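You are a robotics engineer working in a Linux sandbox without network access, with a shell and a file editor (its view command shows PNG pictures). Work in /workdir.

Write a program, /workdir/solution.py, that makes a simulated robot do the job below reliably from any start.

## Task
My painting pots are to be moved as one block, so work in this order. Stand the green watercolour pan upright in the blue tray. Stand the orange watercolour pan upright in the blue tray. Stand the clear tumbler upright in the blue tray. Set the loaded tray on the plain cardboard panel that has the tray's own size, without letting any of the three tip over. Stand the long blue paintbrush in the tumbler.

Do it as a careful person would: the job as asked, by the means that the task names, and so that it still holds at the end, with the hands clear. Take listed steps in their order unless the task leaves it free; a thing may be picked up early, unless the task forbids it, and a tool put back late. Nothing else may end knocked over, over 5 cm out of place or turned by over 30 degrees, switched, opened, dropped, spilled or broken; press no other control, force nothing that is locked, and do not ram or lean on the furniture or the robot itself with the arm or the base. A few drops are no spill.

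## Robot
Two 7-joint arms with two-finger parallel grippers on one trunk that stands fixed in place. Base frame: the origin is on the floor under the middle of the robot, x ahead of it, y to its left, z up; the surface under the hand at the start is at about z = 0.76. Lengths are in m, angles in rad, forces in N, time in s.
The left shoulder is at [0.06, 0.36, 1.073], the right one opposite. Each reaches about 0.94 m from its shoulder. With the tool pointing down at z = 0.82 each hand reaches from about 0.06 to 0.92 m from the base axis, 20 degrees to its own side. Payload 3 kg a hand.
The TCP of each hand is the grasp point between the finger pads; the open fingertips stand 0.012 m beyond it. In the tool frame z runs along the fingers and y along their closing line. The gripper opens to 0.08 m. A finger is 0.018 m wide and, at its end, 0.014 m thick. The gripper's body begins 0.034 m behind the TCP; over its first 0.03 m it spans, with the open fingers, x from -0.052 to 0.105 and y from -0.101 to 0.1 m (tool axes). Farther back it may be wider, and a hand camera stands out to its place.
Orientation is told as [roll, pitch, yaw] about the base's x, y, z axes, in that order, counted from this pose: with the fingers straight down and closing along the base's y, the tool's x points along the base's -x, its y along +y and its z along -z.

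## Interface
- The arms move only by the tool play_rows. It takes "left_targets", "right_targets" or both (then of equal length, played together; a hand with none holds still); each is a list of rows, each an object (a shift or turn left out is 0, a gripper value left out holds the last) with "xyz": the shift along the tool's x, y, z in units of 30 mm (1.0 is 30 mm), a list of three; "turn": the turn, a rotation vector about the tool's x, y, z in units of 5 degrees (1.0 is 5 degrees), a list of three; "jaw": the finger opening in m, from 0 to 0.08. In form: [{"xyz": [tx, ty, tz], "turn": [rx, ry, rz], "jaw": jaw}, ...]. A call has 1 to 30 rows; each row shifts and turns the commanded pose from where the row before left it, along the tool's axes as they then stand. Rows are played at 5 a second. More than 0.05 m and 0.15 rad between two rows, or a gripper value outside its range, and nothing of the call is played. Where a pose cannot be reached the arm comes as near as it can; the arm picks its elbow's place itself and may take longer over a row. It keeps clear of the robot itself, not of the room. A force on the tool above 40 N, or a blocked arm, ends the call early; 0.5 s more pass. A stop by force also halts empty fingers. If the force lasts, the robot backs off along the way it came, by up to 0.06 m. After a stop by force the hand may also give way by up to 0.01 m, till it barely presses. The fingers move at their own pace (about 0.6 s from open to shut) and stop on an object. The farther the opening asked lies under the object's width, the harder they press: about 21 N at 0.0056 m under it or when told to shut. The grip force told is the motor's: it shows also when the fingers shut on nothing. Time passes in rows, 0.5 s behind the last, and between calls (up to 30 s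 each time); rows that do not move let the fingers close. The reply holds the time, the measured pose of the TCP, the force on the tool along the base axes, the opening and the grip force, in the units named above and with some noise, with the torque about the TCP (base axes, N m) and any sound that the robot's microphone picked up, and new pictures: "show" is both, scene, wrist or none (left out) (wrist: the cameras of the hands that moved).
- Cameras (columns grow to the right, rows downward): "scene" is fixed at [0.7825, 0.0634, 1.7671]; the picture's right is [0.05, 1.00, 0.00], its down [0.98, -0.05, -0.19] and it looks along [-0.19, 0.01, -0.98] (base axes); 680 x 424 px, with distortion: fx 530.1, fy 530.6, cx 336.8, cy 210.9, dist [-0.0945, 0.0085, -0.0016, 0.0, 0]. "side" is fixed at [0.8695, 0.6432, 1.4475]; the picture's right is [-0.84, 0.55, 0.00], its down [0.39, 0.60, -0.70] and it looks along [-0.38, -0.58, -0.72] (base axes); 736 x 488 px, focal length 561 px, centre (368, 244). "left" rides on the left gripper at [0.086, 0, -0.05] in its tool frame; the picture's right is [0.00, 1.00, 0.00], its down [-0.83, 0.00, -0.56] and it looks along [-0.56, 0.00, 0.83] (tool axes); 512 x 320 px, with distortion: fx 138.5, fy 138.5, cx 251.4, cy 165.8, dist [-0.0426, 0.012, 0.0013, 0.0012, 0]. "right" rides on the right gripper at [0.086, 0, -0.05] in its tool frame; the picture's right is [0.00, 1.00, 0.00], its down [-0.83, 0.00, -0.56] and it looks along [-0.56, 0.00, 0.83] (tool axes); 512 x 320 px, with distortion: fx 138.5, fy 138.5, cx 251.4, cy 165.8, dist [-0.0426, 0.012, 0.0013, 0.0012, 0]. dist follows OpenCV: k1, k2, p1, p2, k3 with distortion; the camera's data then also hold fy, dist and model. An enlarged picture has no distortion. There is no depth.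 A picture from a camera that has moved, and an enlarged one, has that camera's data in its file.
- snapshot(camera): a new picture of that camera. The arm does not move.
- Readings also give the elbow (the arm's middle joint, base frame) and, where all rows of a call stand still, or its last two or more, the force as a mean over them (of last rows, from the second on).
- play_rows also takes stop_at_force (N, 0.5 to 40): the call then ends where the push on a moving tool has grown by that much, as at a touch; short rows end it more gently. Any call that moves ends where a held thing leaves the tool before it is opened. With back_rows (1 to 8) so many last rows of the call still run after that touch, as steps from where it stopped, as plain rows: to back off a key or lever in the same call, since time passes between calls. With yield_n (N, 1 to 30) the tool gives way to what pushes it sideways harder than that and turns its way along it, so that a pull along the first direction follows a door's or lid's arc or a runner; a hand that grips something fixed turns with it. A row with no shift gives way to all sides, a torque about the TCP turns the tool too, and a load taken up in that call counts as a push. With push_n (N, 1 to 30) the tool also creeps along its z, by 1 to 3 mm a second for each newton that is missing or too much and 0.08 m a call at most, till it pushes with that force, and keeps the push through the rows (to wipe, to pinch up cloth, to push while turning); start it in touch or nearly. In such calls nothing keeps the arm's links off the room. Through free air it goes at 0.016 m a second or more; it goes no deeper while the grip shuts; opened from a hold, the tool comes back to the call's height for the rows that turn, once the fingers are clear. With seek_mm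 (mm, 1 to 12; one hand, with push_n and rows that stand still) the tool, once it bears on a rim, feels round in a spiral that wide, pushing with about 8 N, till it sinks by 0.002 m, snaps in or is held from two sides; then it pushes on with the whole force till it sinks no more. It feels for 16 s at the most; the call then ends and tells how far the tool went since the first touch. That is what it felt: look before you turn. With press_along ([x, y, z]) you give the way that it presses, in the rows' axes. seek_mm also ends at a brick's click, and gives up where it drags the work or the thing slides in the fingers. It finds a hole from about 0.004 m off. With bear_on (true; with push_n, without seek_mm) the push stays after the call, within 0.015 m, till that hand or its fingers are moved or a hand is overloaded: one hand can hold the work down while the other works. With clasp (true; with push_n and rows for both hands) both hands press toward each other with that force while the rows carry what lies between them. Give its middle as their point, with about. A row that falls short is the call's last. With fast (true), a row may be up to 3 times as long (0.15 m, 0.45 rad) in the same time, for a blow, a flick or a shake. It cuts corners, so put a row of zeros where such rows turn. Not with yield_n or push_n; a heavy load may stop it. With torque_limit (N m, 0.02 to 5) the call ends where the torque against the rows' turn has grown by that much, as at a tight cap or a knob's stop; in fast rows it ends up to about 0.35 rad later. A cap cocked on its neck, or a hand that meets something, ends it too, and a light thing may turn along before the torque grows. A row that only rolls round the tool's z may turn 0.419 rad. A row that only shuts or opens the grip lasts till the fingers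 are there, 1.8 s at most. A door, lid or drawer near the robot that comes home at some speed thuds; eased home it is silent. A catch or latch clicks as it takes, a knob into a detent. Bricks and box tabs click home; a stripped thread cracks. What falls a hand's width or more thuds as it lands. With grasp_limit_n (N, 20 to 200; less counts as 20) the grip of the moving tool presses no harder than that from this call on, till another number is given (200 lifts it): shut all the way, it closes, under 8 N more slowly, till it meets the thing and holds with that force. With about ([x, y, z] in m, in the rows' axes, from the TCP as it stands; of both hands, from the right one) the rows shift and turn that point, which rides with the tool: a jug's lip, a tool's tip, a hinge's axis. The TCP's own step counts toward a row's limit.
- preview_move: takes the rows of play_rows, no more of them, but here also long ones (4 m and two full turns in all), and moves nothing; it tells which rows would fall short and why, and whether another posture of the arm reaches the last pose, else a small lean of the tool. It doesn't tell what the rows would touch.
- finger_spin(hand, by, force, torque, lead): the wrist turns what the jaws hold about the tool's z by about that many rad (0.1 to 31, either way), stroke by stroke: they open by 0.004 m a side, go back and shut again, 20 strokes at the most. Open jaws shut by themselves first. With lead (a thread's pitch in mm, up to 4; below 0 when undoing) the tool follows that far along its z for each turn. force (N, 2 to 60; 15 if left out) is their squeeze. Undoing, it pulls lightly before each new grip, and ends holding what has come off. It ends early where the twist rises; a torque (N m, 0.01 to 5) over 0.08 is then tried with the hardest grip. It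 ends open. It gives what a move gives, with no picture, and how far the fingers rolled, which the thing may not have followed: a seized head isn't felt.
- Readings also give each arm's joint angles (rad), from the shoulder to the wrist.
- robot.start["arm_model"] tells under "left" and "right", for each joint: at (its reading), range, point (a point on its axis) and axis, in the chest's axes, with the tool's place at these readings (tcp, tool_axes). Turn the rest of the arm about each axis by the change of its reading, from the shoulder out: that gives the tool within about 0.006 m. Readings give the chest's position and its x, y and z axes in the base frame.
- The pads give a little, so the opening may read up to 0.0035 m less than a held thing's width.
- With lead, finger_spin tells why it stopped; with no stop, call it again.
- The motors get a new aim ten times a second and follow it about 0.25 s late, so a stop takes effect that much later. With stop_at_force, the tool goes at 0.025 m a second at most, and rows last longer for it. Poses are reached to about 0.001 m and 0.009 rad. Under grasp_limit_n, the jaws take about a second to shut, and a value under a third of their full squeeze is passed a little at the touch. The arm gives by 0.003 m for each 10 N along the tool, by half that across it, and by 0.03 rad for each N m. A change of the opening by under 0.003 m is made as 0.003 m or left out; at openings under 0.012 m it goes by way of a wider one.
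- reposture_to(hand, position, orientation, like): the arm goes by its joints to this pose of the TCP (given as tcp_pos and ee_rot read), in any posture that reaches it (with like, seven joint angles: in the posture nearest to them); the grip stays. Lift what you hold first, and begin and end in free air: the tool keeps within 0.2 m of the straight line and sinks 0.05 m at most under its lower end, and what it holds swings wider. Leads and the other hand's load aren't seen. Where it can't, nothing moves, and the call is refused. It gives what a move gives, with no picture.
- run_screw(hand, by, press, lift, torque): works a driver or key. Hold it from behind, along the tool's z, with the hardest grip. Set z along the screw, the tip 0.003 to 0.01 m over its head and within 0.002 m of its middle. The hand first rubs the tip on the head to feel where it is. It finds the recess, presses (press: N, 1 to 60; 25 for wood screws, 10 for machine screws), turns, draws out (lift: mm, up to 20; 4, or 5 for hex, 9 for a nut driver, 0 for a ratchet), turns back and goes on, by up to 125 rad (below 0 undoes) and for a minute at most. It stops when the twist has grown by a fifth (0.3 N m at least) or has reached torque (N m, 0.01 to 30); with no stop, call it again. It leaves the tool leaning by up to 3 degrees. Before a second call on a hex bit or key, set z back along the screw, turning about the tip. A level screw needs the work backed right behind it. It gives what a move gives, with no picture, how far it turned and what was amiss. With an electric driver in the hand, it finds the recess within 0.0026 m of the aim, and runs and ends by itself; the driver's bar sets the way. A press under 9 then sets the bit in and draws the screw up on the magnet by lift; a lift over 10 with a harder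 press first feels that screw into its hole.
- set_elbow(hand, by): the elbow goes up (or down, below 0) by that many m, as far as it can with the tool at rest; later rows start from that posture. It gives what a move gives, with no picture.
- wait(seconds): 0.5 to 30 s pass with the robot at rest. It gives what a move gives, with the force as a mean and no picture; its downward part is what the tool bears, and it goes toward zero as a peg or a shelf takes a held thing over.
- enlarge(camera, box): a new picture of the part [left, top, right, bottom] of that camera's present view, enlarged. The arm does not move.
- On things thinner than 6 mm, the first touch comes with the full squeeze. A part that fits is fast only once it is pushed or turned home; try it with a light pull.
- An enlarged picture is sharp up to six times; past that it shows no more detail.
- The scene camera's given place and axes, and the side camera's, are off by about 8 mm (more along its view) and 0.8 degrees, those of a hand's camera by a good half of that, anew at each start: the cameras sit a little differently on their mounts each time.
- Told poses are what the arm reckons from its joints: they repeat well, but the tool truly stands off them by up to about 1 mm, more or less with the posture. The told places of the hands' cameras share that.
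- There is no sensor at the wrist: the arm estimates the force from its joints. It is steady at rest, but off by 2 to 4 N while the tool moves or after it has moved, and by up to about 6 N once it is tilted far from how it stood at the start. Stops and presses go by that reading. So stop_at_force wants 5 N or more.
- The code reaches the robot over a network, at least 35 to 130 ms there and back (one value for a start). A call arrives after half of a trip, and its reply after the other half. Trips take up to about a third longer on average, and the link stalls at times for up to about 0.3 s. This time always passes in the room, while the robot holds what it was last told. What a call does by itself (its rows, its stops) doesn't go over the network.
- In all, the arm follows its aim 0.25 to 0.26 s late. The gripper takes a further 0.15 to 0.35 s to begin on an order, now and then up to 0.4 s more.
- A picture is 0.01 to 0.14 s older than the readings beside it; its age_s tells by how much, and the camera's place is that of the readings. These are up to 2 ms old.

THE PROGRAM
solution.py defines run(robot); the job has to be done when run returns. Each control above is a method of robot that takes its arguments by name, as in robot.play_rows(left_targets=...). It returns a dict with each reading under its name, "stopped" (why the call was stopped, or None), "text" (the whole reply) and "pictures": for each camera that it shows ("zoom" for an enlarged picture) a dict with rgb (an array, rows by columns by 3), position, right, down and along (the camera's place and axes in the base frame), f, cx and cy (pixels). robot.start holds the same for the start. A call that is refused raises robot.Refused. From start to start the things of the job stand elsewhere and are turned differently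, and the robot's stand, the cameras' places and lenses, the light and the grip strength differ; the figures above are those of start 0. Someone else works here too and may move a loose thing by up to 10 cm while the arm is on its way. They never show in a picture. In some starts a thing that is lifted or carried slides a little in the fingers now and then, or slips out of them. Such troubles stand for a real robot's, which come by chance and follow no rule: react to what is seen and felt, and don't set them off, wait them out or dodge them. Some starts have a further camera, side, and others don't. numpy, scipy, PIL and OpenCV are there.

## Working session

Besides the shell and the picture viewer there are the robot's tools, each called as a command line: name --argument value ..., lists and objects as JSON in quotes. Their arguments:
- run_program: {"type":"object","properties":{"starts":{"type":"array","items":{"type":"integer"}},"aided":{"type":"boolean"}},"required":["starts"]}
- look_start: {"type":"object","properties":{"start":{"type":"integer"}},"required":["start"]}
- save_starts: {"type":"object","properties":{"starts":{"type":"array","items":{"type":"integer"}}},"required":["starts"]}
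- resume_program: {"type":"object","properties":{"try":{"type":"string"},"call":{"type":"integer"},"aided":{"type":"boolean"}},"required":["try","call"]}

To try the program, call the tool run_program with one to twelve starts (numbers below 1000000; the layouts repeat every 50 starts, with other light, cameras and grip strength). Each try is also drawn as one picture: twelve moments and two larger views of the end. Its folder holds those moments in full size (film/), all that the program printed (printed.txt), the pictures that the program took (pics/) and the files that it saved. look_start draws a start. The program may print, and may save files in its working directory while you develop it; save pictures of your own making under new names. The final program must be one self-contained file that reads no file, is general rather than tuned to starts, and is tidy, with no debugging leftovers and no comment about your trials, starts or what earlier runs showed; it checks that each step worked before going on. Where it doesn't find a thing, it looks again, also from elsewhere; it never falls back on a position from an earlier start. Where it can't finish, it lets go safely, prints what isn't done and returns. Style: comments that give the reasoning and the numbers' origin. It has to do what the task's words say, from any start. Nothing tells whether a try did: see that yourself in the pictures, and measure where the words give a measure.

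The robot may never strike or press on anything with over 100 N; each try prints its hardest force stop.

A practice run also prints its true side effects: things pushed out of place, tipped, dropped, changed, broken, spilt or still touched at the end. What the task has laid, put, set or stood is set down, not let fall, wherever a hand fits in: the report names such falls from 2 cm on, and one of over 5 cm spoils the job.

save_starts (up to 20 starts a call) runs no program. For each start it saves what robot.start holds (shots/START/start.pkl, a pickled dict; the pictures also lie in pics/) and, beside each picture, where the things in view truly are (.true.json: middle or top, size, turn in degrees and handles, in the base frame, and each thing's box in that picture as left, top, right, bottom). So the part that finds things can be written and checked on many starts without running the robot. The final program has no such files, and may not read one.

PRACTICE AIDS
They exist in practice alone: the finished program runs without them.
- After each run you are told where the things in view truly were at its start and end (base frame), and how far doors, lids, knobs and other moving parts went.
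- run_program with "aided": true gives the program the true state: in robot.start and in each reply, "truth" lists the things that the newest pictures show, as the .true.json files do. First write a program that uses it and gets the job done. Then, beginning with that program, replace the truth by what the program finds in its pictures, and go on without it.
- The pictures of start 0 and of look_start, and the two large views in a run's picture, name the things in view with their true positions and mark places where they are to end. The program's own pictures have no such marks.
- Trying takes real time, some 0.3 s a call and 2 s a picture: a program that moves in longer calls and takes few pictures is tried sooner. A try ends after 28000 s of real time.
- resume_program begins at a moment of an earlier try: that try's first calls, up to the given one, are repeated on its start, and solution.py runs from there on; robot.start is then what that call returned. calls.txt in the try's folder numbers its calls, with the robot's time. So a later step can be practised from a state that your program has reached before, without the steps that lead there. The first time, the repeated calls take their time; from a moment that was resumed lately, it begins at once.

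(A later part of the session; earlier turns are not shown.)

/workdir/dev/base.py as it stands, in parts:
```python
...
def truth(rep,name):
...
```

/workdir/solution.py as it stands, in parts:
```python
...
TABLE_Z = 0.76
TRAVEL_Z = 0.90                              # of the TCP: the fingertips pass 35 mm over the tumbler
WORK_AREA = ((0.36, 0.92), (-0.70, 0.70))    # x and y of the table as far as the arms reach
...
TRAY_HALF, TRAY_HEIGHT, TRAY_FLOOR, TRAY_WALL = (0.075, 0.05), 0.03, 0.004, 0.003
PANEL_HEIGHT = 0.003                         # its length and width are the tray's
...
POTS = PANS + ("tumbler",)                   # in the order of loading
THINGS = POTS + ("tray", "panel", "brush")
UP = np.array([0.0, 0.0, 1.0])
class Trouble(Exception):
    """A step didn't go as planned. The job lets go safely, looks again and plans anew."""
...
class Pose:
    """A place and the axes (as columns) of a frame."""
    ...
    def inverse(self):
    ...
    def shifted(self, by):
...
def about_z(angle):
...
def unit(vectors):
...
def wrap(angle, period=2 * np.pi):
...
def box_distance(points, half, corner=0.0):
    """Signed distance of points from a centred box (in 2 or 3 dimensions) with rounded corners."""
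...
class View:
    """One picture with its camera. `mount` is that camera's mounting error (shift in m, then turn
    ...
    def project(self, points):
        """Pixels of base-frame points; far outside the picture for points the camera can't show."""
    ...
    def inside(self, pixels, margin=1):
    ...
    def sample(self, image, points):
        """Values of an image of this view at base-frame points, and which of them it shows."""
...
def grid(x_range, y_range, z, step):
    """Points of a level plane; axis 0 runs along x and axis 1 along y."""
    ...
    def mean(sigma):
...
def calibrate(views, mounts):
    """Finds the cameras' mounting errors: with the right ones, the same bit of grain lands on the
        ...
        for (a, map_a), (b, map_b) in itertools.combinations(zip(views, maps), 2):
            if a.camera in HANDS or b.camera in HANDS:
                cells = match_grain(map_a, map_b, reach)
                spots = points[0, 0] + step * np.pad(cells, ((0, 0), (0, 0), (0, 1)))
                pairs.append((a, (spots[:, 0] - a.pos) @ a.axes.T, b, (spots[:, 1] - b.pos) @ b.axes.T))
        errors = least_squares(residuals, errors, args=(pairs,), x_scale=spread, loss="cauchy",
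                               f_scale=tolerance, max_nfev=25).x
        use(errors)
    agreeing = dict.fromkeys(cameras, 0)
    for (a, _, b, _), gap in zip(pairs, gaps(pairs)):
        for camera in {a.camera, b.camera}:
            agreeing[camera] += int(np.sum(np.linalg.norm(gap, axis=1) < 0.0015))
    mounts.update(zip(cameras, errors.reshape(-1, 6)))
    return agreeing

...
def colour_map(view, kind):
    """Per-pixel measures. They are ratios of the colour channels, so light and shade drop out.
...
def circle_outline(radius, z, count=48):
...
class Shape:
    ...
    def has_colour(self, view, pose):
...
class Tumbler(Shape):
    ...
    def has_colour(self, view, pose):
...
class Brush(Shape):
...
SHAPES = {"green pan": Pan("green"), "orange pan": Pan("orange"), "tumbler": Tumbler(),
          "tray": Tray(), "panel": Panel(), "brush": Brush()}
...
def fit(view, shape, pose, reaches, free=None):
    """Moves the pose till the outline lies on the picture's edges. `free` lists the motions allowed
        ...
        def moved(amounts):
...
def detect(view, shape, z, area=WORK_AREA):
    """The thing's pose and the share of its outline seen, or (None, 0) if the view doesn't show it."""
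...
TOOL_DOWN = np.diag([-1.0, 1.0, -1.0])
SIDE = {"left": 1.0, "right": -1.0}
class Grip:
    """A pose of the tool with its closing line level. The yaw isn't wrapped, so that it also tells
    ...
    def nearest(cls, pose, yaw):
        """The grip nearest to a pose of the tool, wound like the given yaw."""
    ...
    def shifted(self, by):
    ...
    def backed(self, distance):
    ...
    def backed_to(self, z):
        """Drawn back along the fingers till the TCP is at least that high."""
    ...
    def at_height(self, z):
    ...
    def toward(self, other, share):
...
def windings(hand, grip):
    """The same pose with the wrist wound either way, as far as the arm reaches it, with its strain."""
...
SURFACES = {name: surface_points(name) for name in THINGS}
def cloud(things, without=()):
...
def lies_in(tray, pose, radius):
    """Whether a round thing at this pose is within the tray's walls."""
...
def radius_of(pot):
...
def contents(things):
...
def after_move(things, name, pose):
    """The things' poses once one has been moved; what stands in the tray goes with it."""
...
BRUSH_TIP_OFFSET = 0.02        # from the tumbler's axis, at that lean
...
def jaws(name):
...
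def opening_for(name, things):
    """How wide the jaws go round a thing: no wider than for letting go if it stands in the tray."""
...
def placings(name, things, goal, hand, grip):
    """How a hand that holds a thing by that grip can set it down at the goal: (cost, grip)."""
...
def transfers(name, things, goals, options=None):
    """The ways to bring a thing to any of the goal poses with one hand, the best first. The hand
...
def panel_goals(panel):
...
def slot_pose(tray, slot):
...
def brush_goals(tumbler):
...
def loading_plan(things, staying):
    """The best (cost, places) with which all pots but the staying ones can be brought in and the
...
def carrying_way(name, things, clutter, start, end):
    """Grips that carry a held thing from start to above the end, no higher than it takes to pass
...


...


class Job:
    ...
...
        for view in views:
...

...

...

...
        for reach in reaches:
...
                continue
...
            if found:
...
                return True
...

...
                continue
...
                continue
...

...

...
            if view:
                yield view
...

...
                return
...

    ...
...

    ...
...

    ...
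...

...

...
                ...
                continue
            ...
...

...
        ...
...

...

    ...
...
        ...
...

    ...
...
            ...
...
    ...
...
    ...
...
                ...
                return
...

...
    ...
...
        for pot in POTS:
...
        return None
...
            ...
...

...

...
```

```bash
cd /workdir && ls src && cat > src/40_robot.py <<'E'
# ----------------------------------------------------------------------------------------------
# Moving and looking
# ----------------------------------------------------------------------------------------------

# Mean shift and turn per row. A move starts and ends softly, so its peak is 1.5 times that,
# which still is within a row's limits of 0.05 m and 0.15 rad.
BRISK, STEADY, GENTLE, CREEPING = (0.03, 0.09), (0.018, 0.07), (0.01, 0.04), (0.003, 0.02)
TOUCH_N = 7.0    # the force reading drifts by up to 4 N in a move


class Arms:
    def __init__(self, robot):
        self.robot = robot
        self.reading = dict(robot.start)

    def call(self, control, **arguments):
        try:
            reply = getattr(self.robot, control)(**arguments)
        except self.robot.Refused as refusal:
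            raise Trouble(f"{control} was refused: {refusal}") from None
        self.reading.update(reply)
        return reply

    def tool(self, hand):
        turn = Rotation.from_euler("xyz", self.reading[hand + "_ee_rot"]).as_matrix()
        return Pose(self.reading[hand + "_tcp_pos"], turn @ TOOL_DOWN)

    def grip(self, hand):
        """The tool's pose as a grip. The last joint's angle tells how far the wrist is wound."""
        tool = self.tool(hand)
        bearing = np.arctan2(tool.pos[1] - 0.36 * SIDE[hand], tool.pos[0] - 0.06)
        return Grip.nearest(tool, bearing + SIDE[hand] * self.reading[hand + "_joint angles"][6])

    def gap(self, hand):
        return self.reading[hand + "_finger_gap"]

    def rows(self, hand, grips):
        """The rows that lead from the measured pose through these grips."""
        poses = [self.tool(hand)] + [grip.pose for grip in grips]
        steps = [before.inverse() @ after for before, after in zip(poses, poses[1:])]
        return [{"xyz": (step.pos / 0.03).tolist(),
                 "turn": (Rotation.from_matrix(step.axes).as_rotvec() / np.radians(5)).tolist()} for step in steps]

    def move(self, hand, way, pace=BRISK, jaw=None, touch=None):
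        """Goes through the grips of `way`. Returns why the arm stopped early, or None. With `touch`
        it stops at that force, and goes at 0.025 m/s at most."""
        way = [self.grip(hand)] + list(way)
        lengths = [max(np.linalg.norm(b.pos - a.pos) / pace[0],
                       np.hypot(b.yaw - a.yaw, b.tilt - a.tilt) / pace[1], 1e-6) for a, b in zip(way, way[1:])]
        marks = np.cumsum([0.0] + lengths)
        shares = np.linspace(0, 1, int(marks[-1]) + 2)[1:]
        places = np.interp(marks[-1] * shares ** 2 * (3 - 2 * shares), marks, np.arange(len(way)))
        legs = np.minimum(places.astype(int), len(way) - 2)
        rows = self.rows(hand, [way[leg].toward(way[leg + 1], place - leg) for leg, place in zip(legs, places)])
        if jaw is not None:
            rows[0]["jaw"] = jaw
        guard = {"stop_at_force": touch} if touch else {}
        for first in range(0, len(rows), 30):
            stopped = self.call("play_rows", **{hand + "_targets": rows[first:first + 30]}, **guard)["stopped"]
            if stopped:
                return stopped
        return None

    def miss(self, hand, grip):
        """How far the tool is from a grip; a turn counts by what it does 0.1 m from the TCP."""
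        error = self.tool(hand).inverse() @ grip.pose
        return max(np.linalg.norm(error.pos), 0.1 * Rotation.from_matrix(error.axes).magnitude())

    def go(self, hand, way, pace=BRISK, jaw=None, touch=None, within=0.006):
        """A move that has to get there. What is missing at the end is made up in small steps."""
        stopped = self.move(hand, way, pace, jaw, touch)
        for _ in range(2):
            if not stopped and within < self.miss(hand, way[-1]) < 0.02:
                stopped = self.move(hand, way[-1:], GENTLE, touch=touch)
        if stopped or self.miss(hand, way[-1]) > max(within, 0.003):
            raise Trouble(f"the {hand} hand didn't get where it was sent ({stopped or 'it fell short'})")

    def set_jaw(self, hand, opening):
        self.call("play_rows", **{hand + "_targets": [{"jaw": opening}]})
        return self.gap(hand)

    def can_follow(self, hand, way):
        text = self.call("preview_move", **{hand + "_targets": self.rows(hand, way)})["text"]
        return "fall short" not in text


class Eyes:
    def __init__(self, arms):
        self.arms = arms
        pictures = arms.robot.start["pictures"]
        self.mounts = {camera: np.zeros(6) for camera in pictures}
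        self.first = {camera: View(picture, camera, self.mounts[camera]) for camera, picture in pictures.items()}
        self.first_tool = {hand: arms.tool(hand) for hand in HANDS}
        self.fixed = [camera for camera in pictures if camera not in HANDS]

    def snapshot(self, camera):
        return View(self.arms.call("snapshot", camera=camera)["pictures"][camera], camera, self.mounts[camera])

    def zoom(self, camera, points):
        """A picture enlarged to these points, or None if most of them are out of the camera's sight."""
        whole = self.first[camera]
        if camera in HANDS:
            points = (self.first_tool[camera] @ self.arms.tool(camera).inverse())(points)
        pixels = whole.project(points)
        shown = whole.inside(pixels)
        if shown.mean() < 0.6:
            return None
        full = np.array(whole.rgb.shape[1::-1])
        low, high = pixels[shown].min(0), pixels[shown].max(0)
        share = max(np.max((high - low + 6) / full), 1 / 6)
        if share > 0.7:
            return self.snapshot(camera)
        corner = np.clip((low + high - share * full) / 2, 0, (1 - share) * full)
        frame = [int(edge) for edge in (*corner, *(corner + share * full))]
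        return View(self.arms.call("enlarge", camera=camera, box=frame)["pictures"]["zoom"], camera, self.mounts[camera])

    def zoom_on(self, camera, name, pose, margin):
        outline = SHAPES[name].outline(pose.inverse()(pose.pos + UP))[0]
        return self.zoom(camera, (pose(outline) + circle_outline(margin, 0.0, 8)[0][:, None]).reshape(-1, 3))


E
cat > src/50_job.py <<'E'
# ----------------------------------------------------------------------------------------------
# The job
# ----------------------------------------------------------------------------------------------

PARKED = {hand: Grip([0.38, 0.5 * SIDE[hand], 1.05], 0.0) for hand in HANDS}
FINE = (0.006, 0.003, 0.002, 0.002)    # how far a fit looks for edges when the pose is nearly known
MOVED = 0.005                          # a thing that is off by more than this calls for a new plan


def survey_grips(hand):
    """Three views of that hand's half of the table, turned so as to tell the mounting errors apart."""
    return [Grip([x, y * SIDE[hand], z], yaw * SIDE[hand])
            for x, y, z, yaw in ((0.6, 0.28, 0.97, 1.0), (0.66, 0.22, 0.93, -0.4), (0.6, 0.16, 0.97, -1.8))]


def around(pose, reach):
    return [(middle - reach, middle + reach) for middle in pose.pos[:2]]


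def displacement(name, before, after):
    """How far the outline of a thing has moved."""
    period = SHAPES[name].period
    turn = wrap(after.yaw - before.yaw, period) if period else 0.0
    return np.linalg.norm(after.pos - before.pos) + abs(turn) * 0.08


class Job:
    def __init__(self, robot):
        self.arms = Arms(robot)
        self.eyes = Eyes(self.arms)
        self.things = {}         # the pose of each thing whose place is known
        self.floor = grid(*WORK_AREA, TABLE_Z, 0.005)
        self.bare = None         # which cells of that grid were seen as bare table
        self.clutter = np.empty((0, 3))
        self.failed = []         # grips that went wrong
        self.trying = []
        self.holding = None

    # ---- Knowing where things are ----

    def survey(self):
        views = list(self.eyes.first.values())
        for hand in HANDS:
            for grip in survey_grips(hand):
                self.travel(hand, grip)
                views.append(self.eyes.snapshot(hand))
        agreeing = calibrate(views, self.eyes.mounts)
        print("agreeing", agreeing)
        for name in ("tray", "panel", "brush") + POTS:
            found, best = None, 0.0
            for view in views[::-1]:
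                if best < 0.9:
                    pose, share = detect(view, SHAPES[name], TABLE_Z)
                    if share > best:
                        found, best = pose, share
            if found:
                self.things[name] = found
        self.map_table(views)

    def map_table(self, views):
        """Table is bare where any view shows it so: the arms hide some of it from each."""
        bare = np.zeros(self.floor.shape[:2], bool)
        for view in views:
            table, shown = view.sample(colour_map(view, "table"), self.floor)
            bare |= shown & (table > 0.5) & (unit(view.pos - self.floor)[..., 2] > 0.5)
        for name, pose in self.things.items():
            points = SURFACES[name] if name != "panel" else SURFACES["tray"]
            bare |= box_distance(pose.inverse()(self.floor)[..., :2], np.abs(points[:, :2]).max(0)) < 0.006
        self.bare = cv2.morphologyEx(bare.astype(np.uint8), cv2.MORPH_OPEN, np.ones((3, 3), np.uint8))
        top = cv2.fillConvexPoly(np.zeros_like(self.bare), cv2.convexHull(cv2.findNonZero(self.bare)), 1)
        # What else lies on the table counts as 0.03 m high, like the sanding block by the panel.
        self.clutter = self.floor[(cv2.erode(top, np.ones((7, 7), np.uint8)) > self.bare)] + 0.03 * UP

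    def ground(self, name, pose):
        """The height of what a thing at this place stands on."""
        tray, panel = self.things.get("tray"), self.things.get("panel")
        if name in POTS and tray and lies_in(tray, pose, radius_of(name)):
            return tray.pos[2] + TRAY_FLOOR
        if name != "panel" and panel and box_distance(panel.inverse()(pose.pos)[:2], TRAY_HALF) < 0:
            return TABLE_Z + PANEL_HEIGHT
        return TABLE_Z

    def note(self, name, pose):
        """Takes over a newly measured pose. What stands in the tray has gone along with it."""
        if name in self.things:
            period, yaw = SHAPES[name].period, self.things[name].yaw
            pose = Pose.level(pose.pos, yaw + (wrap(pose.yaw - yaw, period) if period else 0.0))
            if displacement(name, self.things[name], pose) > 0.002:
                self.things = after_move(self.things, name, pose)
        self.things[name] = pose

    def look(self, camera, name, pose=None, reaches=(0.015, 0.12)):
        """Looks for a thing where it should be, then as far around as someone may have moved it.
        Notes its pose and returns whether it was seen."""
        shape, pose = SHAPES[name], pose or self.things[name]
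        for reach in reaches:
            view = self.eyes.zoom_on(camera, name, pose, reach)
            if view is None:
                continue
            found, share = fit(view, shape, pose, FINE)
            if share < 0.85 or not shape.has_colour(view, found):
                found, share = detect(view, shape, pose.pos[2], around(pose, reach))
            if found:
                level = self.ground(name, found)
                found = fit(view, shape, found.shifted((level - found.pos[2]) * UP), FINE)[0]
                self.note(name, found)
                if reach > reaches[0]:
                    self.look(camera, name, reaches=reaches[:1])
                return True
        return False

    def check_neighbours(self, hand, name, spot):
        """Makes sure of whatever could be in the hand's way at that spot, had it been moved by 0.1 m."""
        view = self.eyes.snapshot(hand)
        for other in ("tray", "brush") + POTS:
            pose, shape = self.things.get(other), SHAPES[other]
            if other == name or pose is None or (self.holding and self.holding.name == other):
                continue
            if other in contents(self.things):
                continue
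            if np.linalg.norm(pose.pos[:2] - spot[:2]) < (0.26 if other == "tumbler" else 0.14 + shape.size):
                found, share = fit(view, shape, pose, FINE)
                if share < 0.6 or displacement(other, pose, found) > 0.004:
                    self.look(hand, other)

    def inspect(self, name, pose):
        """Takes a hand's camera over a place and looks for the thing there."""
        options = [(effort + 0.2 * abs(grip.yaw - self.arms.grip(hand).yaw) + 5 * abs(tilt), hand, grip)
                   for hand in HANDS for tilt in (0.0, -0.4) for yaw in np.radians(np.arange(0, 360, 30))
                   for effort, grip in windings(hand, Grip(pose.pos * [1, 1, 0] + about_z(yaw) @ [0.04, 0, 0]
                                                           + (TRAVEL_Z + 0.04) * UP, yaw, tilt))]
        if not options:
            return False
        _, hand, grip = min(options, key=lambda each: each[0])
        self.travel(hand, grip)
        return self.look(hand, name, pose)

    def overviews(self):
        """Ever more pictures of the table: first the fixed cameras', in enlarged parts, then the hands'."""
        self.park(*HANDS)
        for camera, y in itertools.product(self.eyes.fixed, (-0.15, 0.15, -0.42, 0.42)):
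            view = self.eyes.zoom(camera, grid((0.42, 0.85), (y - 0.2, y + 0.21), TABLE_Z + 0.04, 0.05).reshape(-1, 3))
            if view:
                yield view
        for hand, y in (("right", -0.05), ("right", -0.25), ("right", -0.48), ("left", 0.1), ("left", 0.3), ("left", 0.5)):
            for x in (0.56, 0.72):
                self.travel(hand, Grip([x, y, 0.95], 0.0))
                yield self.eyes.snapshot(hand)

    def search(self, name):
        for view in self.overviews():
            pose, _ = detect(view, SHAPES[name], TABLE_Z)
            if pose and self.inspect(name, pose):
                return
        raise Trouble(f"the {name} is nowhere to be seen")

    def make_sure_of(self, name):
        if not self.inspect(name, self.things[name]):
            self.lose(name)

    def lose(self, name):
        del self.things[name]
        raise Trouble(f"the {name} isn't where it should be")

    # ---- Handling ----

    def travel(self, hand, goal, jaw=None):
        """Brings an empty hand to a grip over the table, with the other hand out of the way."""
        self.park(*(other for other in HANDS if other != hand))
        self.fly(hand, goal, jaw)

    def park(self, *hands):
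        for hand in hands:
            if self.arms.miss(hand, PARKED[hand]) > 0.03:
                self.fly(hand, PARKED[hand])

    def fly(self, hand, goal, jaw=None):
        tops = np.append(cloud(self.things)[:, 2], 0.0)
        height = max(TRAVEL_Z, tops.max() + 0.045)
        start = self.arms.grip(hand).backed_to(TRAVEL_Z)
        way = [start] + [grip.at_height(max(height, grip.pos[2])) for grip in (start, goal)] + [goal]
        self.arms.go(hand, way, jaw=jaw)

    def choose(self, name, ways):
        """The best of the transfers that isn't like one that went wrong."""
        def cost(way):
            return way.cost + 3 * sum(np.linalg.norm(grip.pos - bad.pos) < 0.015 and abs(grip.yaw - bad.yaw) < 0.4
                                      for bad in self.failed for grip in (way.pick, way.place))

        if not ways:
            raise Trouble(f"no hand can move the {name} from where it is")
        return min(ways, key=cost)

    def take(self, name, goals):
        """Picks a way to bring a thing to one of `goals()`, and grasps it. Returns that transfer."""
        for _ in range(6):
            planned = dict(self.things)
            way = self.choose(name, transfers(name, self.things, goals()))
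            hand, self.trying = way.hand, [way.pick]
            self.travel(hand, way.pick.backed_to(TRAVEL_Z + 0.02 * (name == "tumbler")), opening_for(name, self.things))
            if not self.look(hand, name):
                self.lose(name)
            self.check_neighbours(hand, name, way.pick.pos)
            if any(displacement(each, planned[each], self.things[each]) > MOVED for each in planned):
                continue
            pick = Grip.nearest(self.things[name] @ planned[name].inverse() @ way.pick.pose, way.pick.yaw)
            if not self.arms.can_follow(hand, [pick] + [pick.at_height(pick.pos[2] + 0.04).toward(
                    way.place.shifted(0.04 * UP), share) for share in np.linspace(0, 1, 6)] + [way.place]):
                self.failed += [way.pick, way.place]
                continue
            # The fingertips halt above the thing for a last look, as it may be moved till the end.
            top = self.things[name](SURFACES[name])[:, 2].max()
            self.arms.go(hand, [pick.backed_to(top + 0.03)], STEADY, touch=TOUCH_N, within=0.001)
            seen = self.things[name]
            if not self.look(hand, name, reaches=(0.015,)) and name != "tray" and name != "tumbler":
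                continue
            if displacement(name, seen, self.things[name]) > MOVED:
                continue
            self.arms.go(hand, [pick], GENTLE, touch=TOUCH_N, within=0.0015)
            self.holding = Hold(name, hand, self.arms.tool(hand).inverse() @ self.things[name], self.things[name])
            self.arms.set_jaw(hand, 0.0)
            self.check_hold()
            return way._replace(pick=pick)
        raise Trouble(f"the {name} doesn't stay in one place")

    def check_hold(self):
        name, hand = self.holding.name, self.holding.hand
        least, most = jaws(name)[2]
        if not least < self.arms.gap(hand) < most:
            raise Trouble(f"the {name} isn't between the fingers")

    def follow_hand(self):
        """Notes that the held thing is where the hand has it."""
        name, hand, pose, _ = self.holding
        self.things = after_move(self.things, name, self.arms.tool(hand) @ pose)

    def carry(self, end, pace):
        name, hand = self.holding.name, self.holding.hand
        way = carrying_way(name, self.things, self.clutter, self.arms.grip(hand), end)
        try:
            self.arms.go(hand, way, pace, within=0.001)
        finally:
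            self.follow_hand()
        self.check_hold()

    def set_down(self, place):
        """Lowers the held thing till it touches or is there, lets go and backs off."""
        name, hand = self.holding.name, self.holding.hand
        self.trying = [place]
        self.arms.go(hand, [place.at_height(self.arms.tool(hand).pos[2])], GENTLE, within=0.001)
        stopped = self.arms.move(hand, [place.shifted(0.008 * UP)], GENTLE, touch=TOUCH_N)
        stopped = stopped or self.arms.move(hand, [place], CREEPING, touch=TOUCH_N)
        self.follow_hand()
        self.check_hold()
        if self.arms.tool(hand).pos[2] > place.pos[2] + 0.007:
            raise Trouble(f"the {name} met something on its way down")
        self.release()

    def release(self):
        name, hand = self.holding.name, self.holding.hand
        pose = self.things[name]
        self.things = after_move(self.things, name, Pose.level([*pose.pos[:2], self.ground(name, pose)], pose.yaw))
        self.arms.set_jaw(hand, opening_for(name, self.things))
        self.holding, self.trying = None, []
        self.arms.go(hand, [self.arms.grip(hand).backed_to(TRAVEL_Z + 0.03)], STEADY)

    # ---- The steps ----

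    def load(self, pot):
        """Stands a pot in the tray, in the place that the best plan for all of them gives it."""
        staying = [each for each in contents(self.things) if each != pot]
        cost, slots = loading_plan(self.things, staying)
        if slots is None:
            return self.relocate("tray", lambda things: loading_plan(things, staying)[0] < np.inf)
        way = self.take(pot, lambda: [slot_pose(self.things["tray"], slots[pot])])
        hand, place = way.hand, way.place
        for _ in range(4):
            self.carry(place, STEADY)
            before = self.things["tray"]
            self.watch_tray(hand)
            goal = slot_pose(self.things["tray"], slots[pot])
            if displacement("tray", before, self.things["tray"]) < MOVED:
                place = place.shifted(goal.pos - way.goal.pos)
                break
            options = placings(pot, self.things, goal, hand, way.pick)
            if not options:
                raise Trouble("the tray was moved out of the hand's reach")
            place = min(options, key=lambda each: each[0] + 0.2 * abs(each[1].yaw - place.yaw))[1]
            way = way._replace(goal=goal)
        self.eyes.zoom_on(hand, pot, self.things[pot], 0.015)
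        self.set_down(place)
        self.look(hand, "tray", reaches=(0.015,))
        if not self.look(hand, pot):
            self.lose(pot)

    def watch_tray(self, hand):
        """Measures the tray from right above it, where the held pot hides a part of it."""
        view = self.eyes.zoom_on(hand, "tray", self.things["tray"], 0.015)
        found, share = fit(view, SHAPES["tray"], self.things["tray"], FINE) if view else (None, 0.0)
        if share > 0.5:
            self.note("tray", found)
        elif not self.look(hand, "tray"):
            self.lose("tray")

    def move_tray(self):
        self.make_sure_of("panel")
        way = self.take("tray", lambda: panel_goals(self.things["panel"]))
        place = Grip.nearest(way.goal @ self.holding.pose.inverse(), way.place.yaw)
        self.carry(place, GENTLE)
        self.set_down(place)
        if not self.look(way.hand, "tray"):
            self.lose("tray")
        for pot in POTS:
            if not self.look(way.hand, pot):
                self.lose(pot)

    def stand_brush(self):
        way = self.take("brush", lambda: brush_goals(self.things["tumbler"]))
        hand = way.hand
        place = Grip.nearest(way.goal @ self.holding.pose.inverse(), way.place.yaw)
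        lean = unit(way.goal.axes[:, 0] * [1, 1, 0])
        entry = place.shifted(BRUSH_TIP_OFFSET * lean + 0.088 * UP)
        self.carry(entry, STEADY)
        self.arms.go(hand, [entry], GENTLE, within=0.001)
        self.eyes.snapshot(hand)
        self.eyes.zoom_on("scene", "tumbler", self.things["tumbler"], 0.1)
        self.arms.go(hand, [entry.shifted(-0.035 * UP), place], GENTLE, touch=TOUCH_N)
        self.follow_hand()
        self.eyes.snapshot(hand)
        self.arms.set_jaw(hand, 0.04)
        self.holding = None
        self.arms.go(hand, [place.backed(0.08)], STEADY)
        self.eyes.snapshot(hand)

    def relocate(self, name, helps):
        """Sets a thing on a free spot of the table from which the job can go on."""
        for goal in free_spots(name, self.things, self.floor, self.bare)[:60]:
            if transfers(name, self.things, [goal]) and helps(after_move(self.things, name, goal)):
                way = self.take(name, lambda: [goal])
                place = Grip.nearest(goal @ self.holding.pose.inverse(), way.place.yaw) if name not in POTS else way.place
                self.carry(place, GENTLE)
                self.set_down(place)
                if not self.look(way.hand, name):
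                    self.lose(name)
                return
        raise Trouble(f"there's no free spot for the {name}")

    def recover(self):
        """After a trouble: lets go safely of what is held and lifts the hands."""
        self.failed += self.trying
        self.trying = []
        if self.holding:
            name, hand = self.holding.name, self.holding.hand
            self.eyes.snapshot(hand)
            self.release()
            if not self.inspect(name, self.things[name]):
                del self.things[name]

    def next_step(self):
        """The first step that isn't done, as (what it is, how to do it); None if all are done."""
        for name in THINGS:
            if name not in self.things:
                return f"finding the {name}", lambda: self.search(name)
        for pot in POTS:
            if pot not in contents(self.things):
                return f"standing the {pot} in the tray", lambda: self.load(pot)
        if displacement("tray", panel_goals(self.things["panel"])[0], self.things["tray"]) > 0.008:
            return "setting the tray on the panel", self.move_tray
        if self.things["brush"].tilt < 0.5:
            return "standing the brush in the tumbler", self.stand_brush
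        return None

    def run(self):
        self.survey()
        for _ in range(16):
            step = self.next_step()
            if step is None:
                break
            print("Now", step[0])
            try:
                step[1]()
            except Trouble as trouble:
                print("Trouble:", trouble)
                self.recover()
        self.park(*HANDS)


Hold = collections.namedtuple("Hold", "name hand pose origin")


def free_spots(name, things, floor, bare):
    """Poses on bare table with 0.03 m to spare all round, those nearest to the middle first."""
    others = cloud(things, [name] + contents(things) * (name == "tray"))
    if "panel" in things:
        others = np.vstack([others, things["panel"](SURFACES["tray"])])
    free = bare & (cKDTree(others[:, :2]).query(floor[..., :2])[0] > 0.005)
    spare = cv2.distanceTransform(np.pad(free.astype(np.uint8), 1), cv2.DIST_L2, 5)[1:-1, 1:-1] * 0.005
    period = SHAPES[name].period
    spots = []
    for yaw in np.arange(0, period, np.pi / 6) if period else [0.0]:
        shape = SURFACES[name] @ about_z(yaw).T
        for middle in floor[::4, ::4][spare[::4, ::4] > 0.03]:
            cells = np.round((middle + shape - floor[0, 0])[:, :2] / 0.005).astype(int)
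            if spare[tuple(np.clip(cells, 0, np.subtract(spare.shape, 1)).T)].min() > 0.02:
                spots.append(Pose.level(middle, yaw))
    return sorted(spots, key=lambda spot: np.linalg.norm(spot.pos[:2] - [0.58, 0.0]))


def run(robot):
    Job(robot).run()
E
cat > dev/hook.py <<'E'


# ---- DEV HOOK ----
import pickle, traceback, time, builtins
TN={'green watercolour pan':'green pan','orange watercolour pan':'orange pan','tumbler':'tumbler','parts tray':'tray','cardboard panel':'panel','art brush':'brush'}
class Spy:
    def __init__(s,robot):
        s._r=robot; s.start=robot.start; s.Refused=robot.Refused; s.log=[]; s.n=0; s.truth={}; s.job=None; s.last=dict(robot.start); s.rel={}
        s.take(robot.start)
        for c,p in robot.start['pictures'].items(): s.log.append((0,c,p,dict(s.truth),{k:v for k,v in s.last.items() if k not in('pictures','truth','text')},{}))
    def take(s,rep):
        for t in rep.get('truth') or []:
            if t['name'] in TN and 'centre' in t:
                n=TN[t['name']]; o=s.truth.get(n); s.truth[n]=t
                h=s.job.holding if s.job else None
                if h and h.name==n:
                    tool=s.job.arms.tool(h.hand); loc=tool.inverse()(np.array(t['centre']))*1000
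                    print(f"      [{s.n}] held {n}: centre in tool {np.round(loc,1)} yaw {t['yaw']} tilt {t['tilt']} z {t['foot_top_z']}")
                elif o and (np.linalg.norm(np.subtract(o['centre'],t['centre']))>0.0025 or abs(o['tilt']-t['tilt'])>2):
                    if not(h and h.name=='tray' and n in POTS and t['tilt']<3):
                        print(f"      [{s.n}] truth {n}: {o['centre']} {o['yaw']} -> {t['centre']} {t['yaw']} tilt {t['tilt']}")
    def __getattr__(s,name):
        f=getattr(s._r,name)
        def g(**kw):
            s.n+=1
            rep=f(**kw)
            s.last.update(rep)
            if s.job: s.job.arms.reading.update({k:v for k,v in rep.items()})
            if name=='preview_move': print(f"      [{s.n}] preview:",rep['text'][:200])
            if rep.get('stopped'): print(f"      [{s.n}] t={rep.get('clock')} STOPPED:",rep['stopped'],{k:v for k,v in rep.items() if k.endswith(('tcp_pos','_force','gap'))})
            for line in rep['text'].split('\n'):
                if any(w in line for w in('sound','thud','click','heard')): print(f"      [{s.n}] SOUND",line[:150])
            if rep.get('pictures'): s.take(rep)
            for c,p in (rep.get('pictures') or {}).items():
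                s.log.append((s.n,kw.get('camera',c),p,dict(s.truth),{k:v for k,v in s.last.items() if k not in('pictures','truth','text')},dict(things={k:(v.pos,v.axes) for k,v in s.job.things.items()},holding=s.job.holding and (s.job.holding.name,s.job.holding.hand))))
            return rep
        return g
def _err(job,name):
    t=job.arms.robot.truth.get(name); p=job.things.get(name)
    if not t or p is None: return ''
    per=SHAPES[name].period
    return f"err {np.round((p.pos[:2]-t['centre'][:2])*1000,1)}"+(f" {np.degrees(wrap(p.yaw-np.radians(t['yaw']),per)):.1f}deg" if per else '')
def _wrap(name,fmt):
    f=getattr(Job,name)
    def g(self,*a,**k):
        r=f(self,*a,**k)
        print(f"   [{self.arms.robot.n}] t={self.arms.reading['clock']} {name}",fmt(self,r,*a,**k)); return r
    setattr(Job,name,g)
_wrap('look',lambda j,r,c,n,*a,**k:f"{c} {n} {r} {_err(j,n) if r else ''}")
_wrap('survey',lambda j,r:{n:_err(j,n) for n in j.things})
_wrap('watch_tray',lambda j,r,*a:_err(j,'tray'))
_wrap('take',lambda j,r,n,*a:f"{n} {r.hand} cost {r.cost:.1f} yaw {r.pick.yaw:.2f},{r.pick.tilt:.2f}->{r.place.yaw:.2f},{r.place.tilt:.2f} gap {j.arms.gap(r.hand)}")
_wrap('carry',lambda j,r,*a,**k:f"at {np.round(j.arms.tool(j.holding.hand).pos,3)} gap {j.arms.gap(j.holding.hand)}")
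_wrap('release',lambda j,r,*a,**k:'')
def run(robot):
    spy=Spy(robot); job=Job(spy); spy.job=job; t=time.process_time()
    try: job.run()
    except Exception: print(traceback.format_exc())
    finally:
        pickle.dump((spy.log,job.eyes.mounts),open('log.pkl','wb'))
        print('END calls',spy.n,'pics',len(spy.log),'clock',job.arms.reading['clock'],'cpu',round(time.process_time()-t))
E
cat > dev/build.sh <<'E'
#!/bin/bash
cd /workdir
cat src/*.py > solution.py
[ "$1" = final ] || cat dev/hook.py >> solution.py
python3 -c "import ast;ast.parse(open('/workdir/solution.py').read())" && wc solution.py
E
chmod +x dev/build.sh; dev/build.sh dev
```

```text
00_head.py
05_geometry.py
10_camera.py
20_vision.py
30_model.py
 1552  9200 76176 solution.py
```

run_program --starts '[2]' --aided true

```text
start 2: the program ran to its end; ended at 656 s after 514 calls; force stops 0; side effects: water glass tipped; picture: runs/007_start2/film.png
truly, at the start (base frame, m): green watercolour pan middle [0.608, 0.443, 0.769], turned 91.0 degrees; parts tray top [0.716, 0.164, 0.764], turned -94.0 degrees; orange watercolour pan middle [0.545, 0.368, 0.769], turned 10.0 degrees; tumbler middle [0.723, 0.018, 0.802], turned 120.0 degrees; parts tray middle [0.716, 0.164, 0.775], turned -94.0 degrees; cardboard panel top [0.65, -0.17, 0.763], turned 54.0 degrees; art brush middle [0.555, 0.122, 0.765], turned -68.0 degrees; water glass top [0.723, 0.018, 0.772], turned 120.0 degrees; cardboard panel middle [0.65, -0.17, 0.761], turned 54.0 degrees; cardboard trimming middle [0.778, 0.03, 0.761], turned -82.0 degrees; cardboard trimming middle [0.785, 0.105, 0.761], turned -102.0 degrees; short craft stick middle [0.855, -0.165, 0.761], turned 0.0 degrees
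truly, at the end (base frame, m): green watercolour pan middle [0.716, 0.22, 0.773], turned 91.0 degrees; parts tray top [0.717, 0.177, 0.764], turned -94.0 degrees; orange watercolour pan middle [0.739, 0.178, 0.773], turned 7.0 degrees; tumbler middle [0.728, 0.059, 0.803], turned 152.0 degrees; parts tray middle [0.717, 0.177, 0.775], turned -94.0 degrees; cardboard panel top [0.65, -0.17, 0.763], turned 54.0 degrees; art brush middle [0.555, 0.122, 0.765], turned -68.0 degrees; water glass top [0.731, 0.032, 0.789], turned 152.0 degrees
truly, parts that move: springy stick end turns from 0 (shut) to 12 (open) degrees: -0 at the start, -0 to -0 on the way, -0 at the end; front note roller turns from 0 (shut) to 360 (open) degrees: 0 at the start, 0 to 0 on the way, 0 at the end; confirm push button slides from 0 (shut) to 2 (open) mm: -0 at the start, -0 to -0 on the way, -0 at the end; glue gun switch slides from 0 (shut) to 7 (open) mm: -0 at the start, -0 to -0 on the way, -0 at the end; glue gun trigger slides from 0 (shut) to 9 (open) mm: -0 at the start, -0 to -0 on the way, -0 at the end; note flap turns from 0 (shut) to 140 (open) degrees: -0 at the start, -0 to -0 on the way, -0 at the end
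entre in tool [ 1.4  0.8 10. ] yaw 8.0 tilt 1 z [0.798, 0.816]
   [66] t=116.2 release 
      [67] truth orange pan: [0.737, 0.169, 0.807] 8.0 -> [0.738, 0.17, 0.773] 7.0 tilt 0
   [67] t=116.2 look left tray True err [ 0.1 -0.8] -0.5deg
   [68] t=116.2 look left orange pan True err [-0.2 -1.8]
Now standing the tumbler in the tray
   [70] t=118.8 look left tumbler True err [-0.8 -1. ]
   [71] t=118.8 look left brush False 
      [72] preview: every row is in reach
   [75] t=122.3 look left tumbler True err [-1. -1.]
   [77] t=126.8 take tumbler left cost 0.0 yaw 0.00,-0.00->0.03,0.00 gap 0.0635
      [78] t=128.6 STOPPED: stopped in row 5 (left hand): the held thing left the tool; the commanded pose is now the measured one {'left_tcp_pos': [0.7096, 0.0828, 0.8633], 'left_wrist_force': [2.8, -0.7, 0.2], 'left_finger_gap': 0.0, 'left_grip_force': 24.8, 'right_tcp_pos': [0.3812, -0.5005, 1.0498], 'right_wrist_force': [1.6, -1.1, 0.0], 'right_finger_gap': 0.0802, 'right_grip_force': 0.2}
Trouble: the left hand didn't get where it was sent (stopped in row 5 (left hand): the held thing left the tool; the commanded pose is now the measured one)
      [79] truth green pan: [0.715, 0.211, 0.773] 91.0 -> [0.716, 0.22, 0.773] 91.0 tilt 0
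      [79] truth orange pan: [0.738, 0.17, 0.773] 7.0 -> [0.739, 0.178, 0.773] 7.0 tilt 0
      [79] held tumbler: centre in tool [-18.4 -23.6  60.4] yaw 152.0 tilt 63 z [0.744, 0.863]
      [79] truth tray: [0.716, 0.164, 0.775] -94.0 -> [0.717, 0.177, 0.775] -94.0 tilt 0
   [81] t=131.7 release 
   [84] t=132.8 look left tumbler False 
Now finding the tumbler
Trouble: the tumbler is nowhere to be seen
Now finding the tumbler
Trouble: the tumbler is nowhere to be seen
Now finding the tumbler
Trouble: the tumbler is nowhere to be seen
Now finding the tumbler
Trouble: the tumbler is nowhere to be seen
Now finding the tumbler
Trouble: the tumbler is nowhere to be seen
Now finding the tumbler
Trouble: the tumbler is nowhere to be seen
Now finding the tumbler
Trouble: the tumbler is nowhere to be seen
Now finding the tumbler
Trouble: the tumbler is nowhere to be seen
Now finding the tumbler
Trouble: the tumbler is nowhere to be seen
Now finding the tumbler
Trouble: the tumbler is nowhere to be seen
Now finding the tumbler
Trouble: the tumbler is nowhere to be seen
Now finding the tumbler
Trouble: the tumbler is nowhere to be seen
Now finding the tumbler
Trouble: the tumbler is nowhere to be seen
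END calls 514 pics 287 clock 656.0 cpu 78
```

```bash
cd /workdir && head -60 runs/007_start2/printed.txt; sed -n 70,84p runs/007_start2/calls.txt | cut -c1-250; ls runs/007_start2/pics | grep png | head -45 | tr '\n' ' '
```

```text
agreeing {'left': 2420, 'right': 2225, 'scene': 1099, 'side': 796}
   [14] t=30.2 survey {'tray': 'err [ 0.2 -1.5] -0.4deg', 'panel': 'err [ 0.1 -1.7] -0.3deg', 'brush': 'err [ 1.3 -2.8] -0.9deg', 'green pan': 'err [ 0.7 -1.9]', 'orange pan': 'err [ 0.7 -1.5]', 'tumbler': 'err [ 0.4 -0.6]'}
Now standing the green pan in the tray
   [17] t=60.1 look left green pan True err [ 0.7 -1.4]
      [19] preview: every row is in reach
      [21] truth green pan: [0.608, 0.443, 0.769] 91.0 -> [0.683, 0.377, 0.769] 91.0 tilt 0
   [21] t=64.7 look left green pan False 
   [25] t=66.2 look left green pan True err [ 0.8 -1. ]
   [25] t=66.2 look left green pan True err [ 0.8 -1. ]
   [28] t=68.9 look left green pan True err [ 0.4 -1. ]
   [29] t=68.9 look left tray False 
      [30] preview: every row is in reach
   [33] t=74.4 look left green pan True err [ 0.3 -1. ]
   [35] t=78.9 take green pan left cost 1.0 yaw 1.05,-0.00->1.08,0.00 gap 0.0422
   [37] t=82.5 carry at [0.716 0.209 0.817] gap 0.0422
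      [38] held green pan: centre in tool [-0.9  0.1 10.3] yaw 92.0 tilt 0 z [0.798, 0.816]
   [38] t=82.5 watch_tray err [-0.3 -0.9] -0.7deg
      [39] held green pan: centre in tool [-0.9  0.1 10.3] yaw 92.0 tilt 0 z [0.798, 0.816]
   [44] t=89.9 release 
      [45] truth green pan: [0.716, 0.21, 0.807] 92.0 -> [0.715, 0.211, 0.773] 91.0 tilt 0
   [45] t=89.9 look left tray True err [-0.2 -0.9] -0.5deg
   [46] t=89.9 look left green pan True err [ 0.2 -1.4]
Now standing the orange pan in the tray
   [48] t=95.0 look left orange pan True err [ 0.8 -1.2]
   [50] t=95.0 look left brush True err [ 3.4 -8.1] -0.3deg
   [52] t=96.4 look left orange pan True err [ 0.7 -1. ]
      [54] preview: every row is in reach
   [56] t=101.0 look left orange pan True err [ 1.  -1.1]
   [58] t=104.7 take orange pan left cost 1.2 yaw -0.42,-0.00->-0.39,0.00 gap 0.0426
   [59] t=108.7 carry at [0.738 0.168 0.817] gap 0.0422
      [60] held orange pan: centre in tool [ 1.4  0.8 10. ] yaw 8.0 tilt 1 z [0.798, 0.816]
   [60] t=108.7 watch_tray err [ 0.4 -0.8] -0.5deg
      [61] held orange pan: centre in tool [ 1.4  0.8 10. ] yaw 8.0 tilt 1 z [0.798, 0.816]
   [66] t=116.2 release 
      [67] truth orange pan: [0.737, 0.169, 0.807] 8.0 -> [0.738, 0.17, 0.773] 7.0 tilt 0
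   [67] t=116.2 look left tray True err [ 0.1 -0.8] -0.5deg
   [68] t=116.2 look left orange pan True err [-0.2 -1.8]
Now standing the tumbler in the tray
   [70] t=118.8 look left tumbler True err [-0.8 -1. ]
   [71] t=118.8 look left brush False 
      [72] preview: every row is in reach
   [75] t=122.3 look left tumbler True err [-1. -1.]
   [77] t=126.8 take tumbler left cost 0.0 yaw 0.00,-0.00->0.03,0.00 gap 0.0635
      [78] t=128.6 STOPPED: stopped in row 5 (left hand): the held thing left the tool; the commanded pose is now the measured one {'left_tcp_pos': [0.7096, 0.0828, 0.8633], 'left_wrist_force': [2.8, -0.7, 0.2], 'left_finger_gap': 0.0, 'left_grip_force': 24.8, 'right_tcp_pos': [0.3812, -0.5005, 1.0498], 'right_wrist_force': [1.6, -1.1, 0.0], 'right_finger_gap': 0.0802, 'right_grip_force': 0.2}
Trouble: the left hand didn't get where it was sent (stopped in row 5 (left hand): the held thing left the tool; the commanded pose is now the measured one)
      [79] truth green pan: [0.715, 0.211, 0.773] 91.0 -> [0.716, 0.22, 0.773] 91.0 tilt 0
      [79] truth orange pan: [0.738, 0.17, 0.773] 7.0 -> [0.739, 0.178, 0.773] 7.0 tilt 0
      [79] held tumbler: centre in tool [-18.4 -23.6  60.4] yaw 152.0 tilt 63 z [0.744, 0.863]
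      [79] truth tray: [0.716, 0.164, 0.775] -94.0 -> [0.717, 0.177, 0.775] -94.0 tilt 0
   [81] t=131.7 release 
   [84] t=132.8 look left tumbler False 
Now finding the tumbler
Trouble: the tumbler is nowhere to be seen
Now finding the tumbler
Trouble: the tumbler is nowhere to be seen
Now finding the tumbler
Trouble: the tumbler is nowhere to be seen
Now finding the tumbler
Trouble: the tumbler is nowhere to be seen
Now finding the tumbler
70 118.9 s enlarge
71 119.0 s snapshot
72 119.1 s preview_move
73 121.5 s play_rows
74 122.3 s play_rows
75 122.4 s enlarge
76 125.1 s play_rows
77 126.8 s play_rows
78 128.6 s play_rows
79 128.7 s snapshot
80 130.3 s play_rows
81 131.7 s play_rows
82 132.8 s play_rows
83 132.9 s enlarge
84 133.0 s enlarge
000_left.png 000_right.png 000_scene.png 000_side.png 004_left.png 006_left.png 009_left.png 013_right.png 015_right.png 018_right.png 022_zoom.png 023_left.png 027_zoom.png 029_zoom.png 030_zoom.png 031_zoom.png 032_left.png 034_zoom.png 035_left.png 040_zoom.png 046_left.png 047_zoom.png 054_zoom.png 055_zoom.png 058_zoom.png 059_left.png 060_zoom.png 062_zoom.png 063_left.png 067_zoom.png 072_zoom.png 073_zoom.png 080_zoom.png 081_zoom.png 083_zoom.png 084_left.png 089_zoom.png 093_left.png 098_zoom.png 099_zoom.png 102_zoom.png 103_zoom.png 104_zoom.png 105_zoom.png 106_zoom.png 
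```

View /workdir/runs/007_start2/film.png

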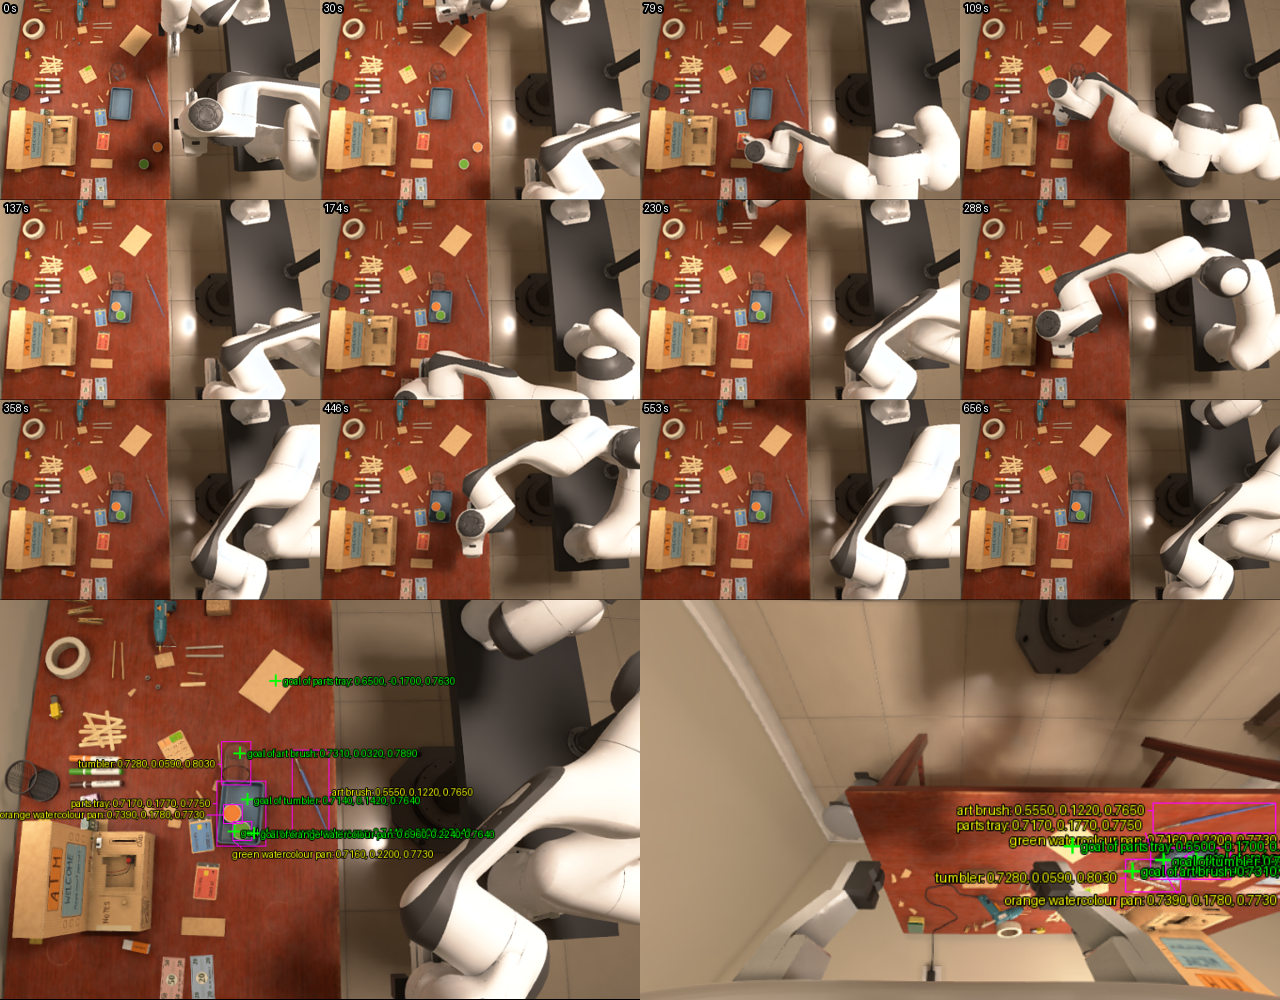

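```bash
cd /workdir && python3 dev/mont.py 3 512 runs/007_start2/pics/{080_zoom,081_zoom,083_zoom,084_left,089_zoom,093_left}.png; sed -n 1,69p runs/007_start2/calls.txt | awk '{printf "%s:%s ",$1,$4}'; ls runs/007_start2; python3 - <<'E'
import pickle
log,m=pickle.load(open('/workdir/runs/007_start2/log.pkl','rb'))
for e in log:
    if 60<e[0]<90: print(e[0],e[1],e[3]['tumbler'])
E
```

```text
1:play_rows 2:play_rows 3:snapshot 4:play_rows 5:snapshot 6:play_rows 7:snapshot 8:play_rows 9:play_rows 10:snapshot 11:play_rows 12:snapshot 13:play_rows 14:snapshot 15:play_rows 16:play_rows 17:enlarge 18:snapshot 19:preview_move 20:play_rows 21:enlarge 22:play_rows 23:enlarge 24:enlarge 25:enlarge 26:snapshot 27:play_rows 28:enlarge 29:snapshot 30:preview_move 31:play_rows 32:play_rows 33:enlarge 34:play_rows 35:play_rows 36:play_rows 37:play_rows 38:snapshot 39:enlarge 40:play_rows 41:play_rows 42:play_rows 43:play_rows 44:play_rows 45:enlarge 46:enlarge 47:play_rows 48:enlarge 49:snapshot 50:enlarge 51:play_rows 52:enlarge 53:snapshot 54:preview_move 55:play_rows 56:enlarge 57:play_rows 58:play_rows 59:play_rows 60:enlarge 61:enlarge 62:play_rows 63:play_rows 64:play_rows 65:play_rows 66:play_rows 67:enlarge 68:enlarge 69:play_rows calls.txt
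film
film.png
log.pkl
pics
printed.txt
solution.py
61 left {'name': 'tumbler', 'centre': [0.723, 0.018, 0.802], 'size': [0.065, 0.063, 0.085], 'yaw': 120.0, 'tilt': 0, 'foot_top_z': [0.76, 0.845]}
67 left {'name': 'tumbler', 'centre': [0.723, 0.018, 0.802], 'size': [0.065, 0.063, 0.085], 'yaw': 120.0, 'tilt': 0, 'foot_top_z': [0.76, 0.845]}
68 left {'name': 'tumbler', 'centre': [0.723, 0.018, 0.802], 'size': [0.065, 0.063, 0.085], 'yaw': 120.0, 'tilt': 0, 'foot_top_z': [0.76, 0.845]}
70 left {'name': 'tumbler', 'centre': [0.723, 0.018, 0.802], 'size': [0.065, 0.063, 0.085], 'yaw': 120.0, 'tilt': 0, 'foot_top_z': [0.76, 0.845]}
71 left {'name': 'tumbler', 'centre': [0.723, 0.018, 0.802], 'size': [0.065, 0.063, 0.085], 'yaw': 120.0, 'tilt': 0, 'foot_top_z': [0.76, 0.845]}
75 left {'name': 'tumbler', 'centre': [0.723, 0.018, 0.802], 'size': [0.065, 0.063, 0.085], 'yaw': 120.0, 'tilt': 0, 'foot_top_z': [0.76, 0.845]}
79 left {'name': 'tumbler', 'centre': [0.728, 0.059, 0.803], 'size': [0.065, 0.063, 0.085], 'yaw': 152.0, 'tilt': 63, 'foot_top_z': [0.744, 0.863]}
83 left {'name': 'tumbler', 'centre': [0.728, 0.059, 0.803], 'size': [0.065, 0.063, 0.085], 'yaw': 152.0, 'tilt': 63, 'foot_top_z': [0.744, 0.863]}
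84 left {'name': 'tumbler', 'centre': [0.728, 0.059, 0.803], 'size': [0.065, 0.063, 0.085], 'yaw': 152.0, 'tilt': 63, 'foot_top_z': [0.744, 0.863]}
86 scene {'name': 'tumbler', 'centre': [0.728, 0.059, 0.803], 'size': [0.065, 0.063, 0.085], 'yaw': 152.0, 'tilt': 63, 'foot_top_z': [0.744, 0.863]}
87 scene {'name': 'tumbler', 'centre': [0.728, 0.059, 0.803], 'size': [0.065, 0.063, 0.085], 'yaw': 152.0, 'tilt': 63, 'foot_top_z': [0.744, 0.863]}
88 scene {'name': 'tumbler', 'centre': [0.728, 0.059, 0.803], 'size': [0.065, 0.063, 0.085], 'yaw': 152.0, 'tilt': 63, 'foot_top_z': [0.744, 0.863]}
89 side {'name': 'tumbler', 'centre': [0.728, 0.059, 0.803], 'size': [0.065, 0.063, 0.085], 'yaw': 152.0, 'tilt': 63, 'foot_top_z': [0.744, 0.863]}
```

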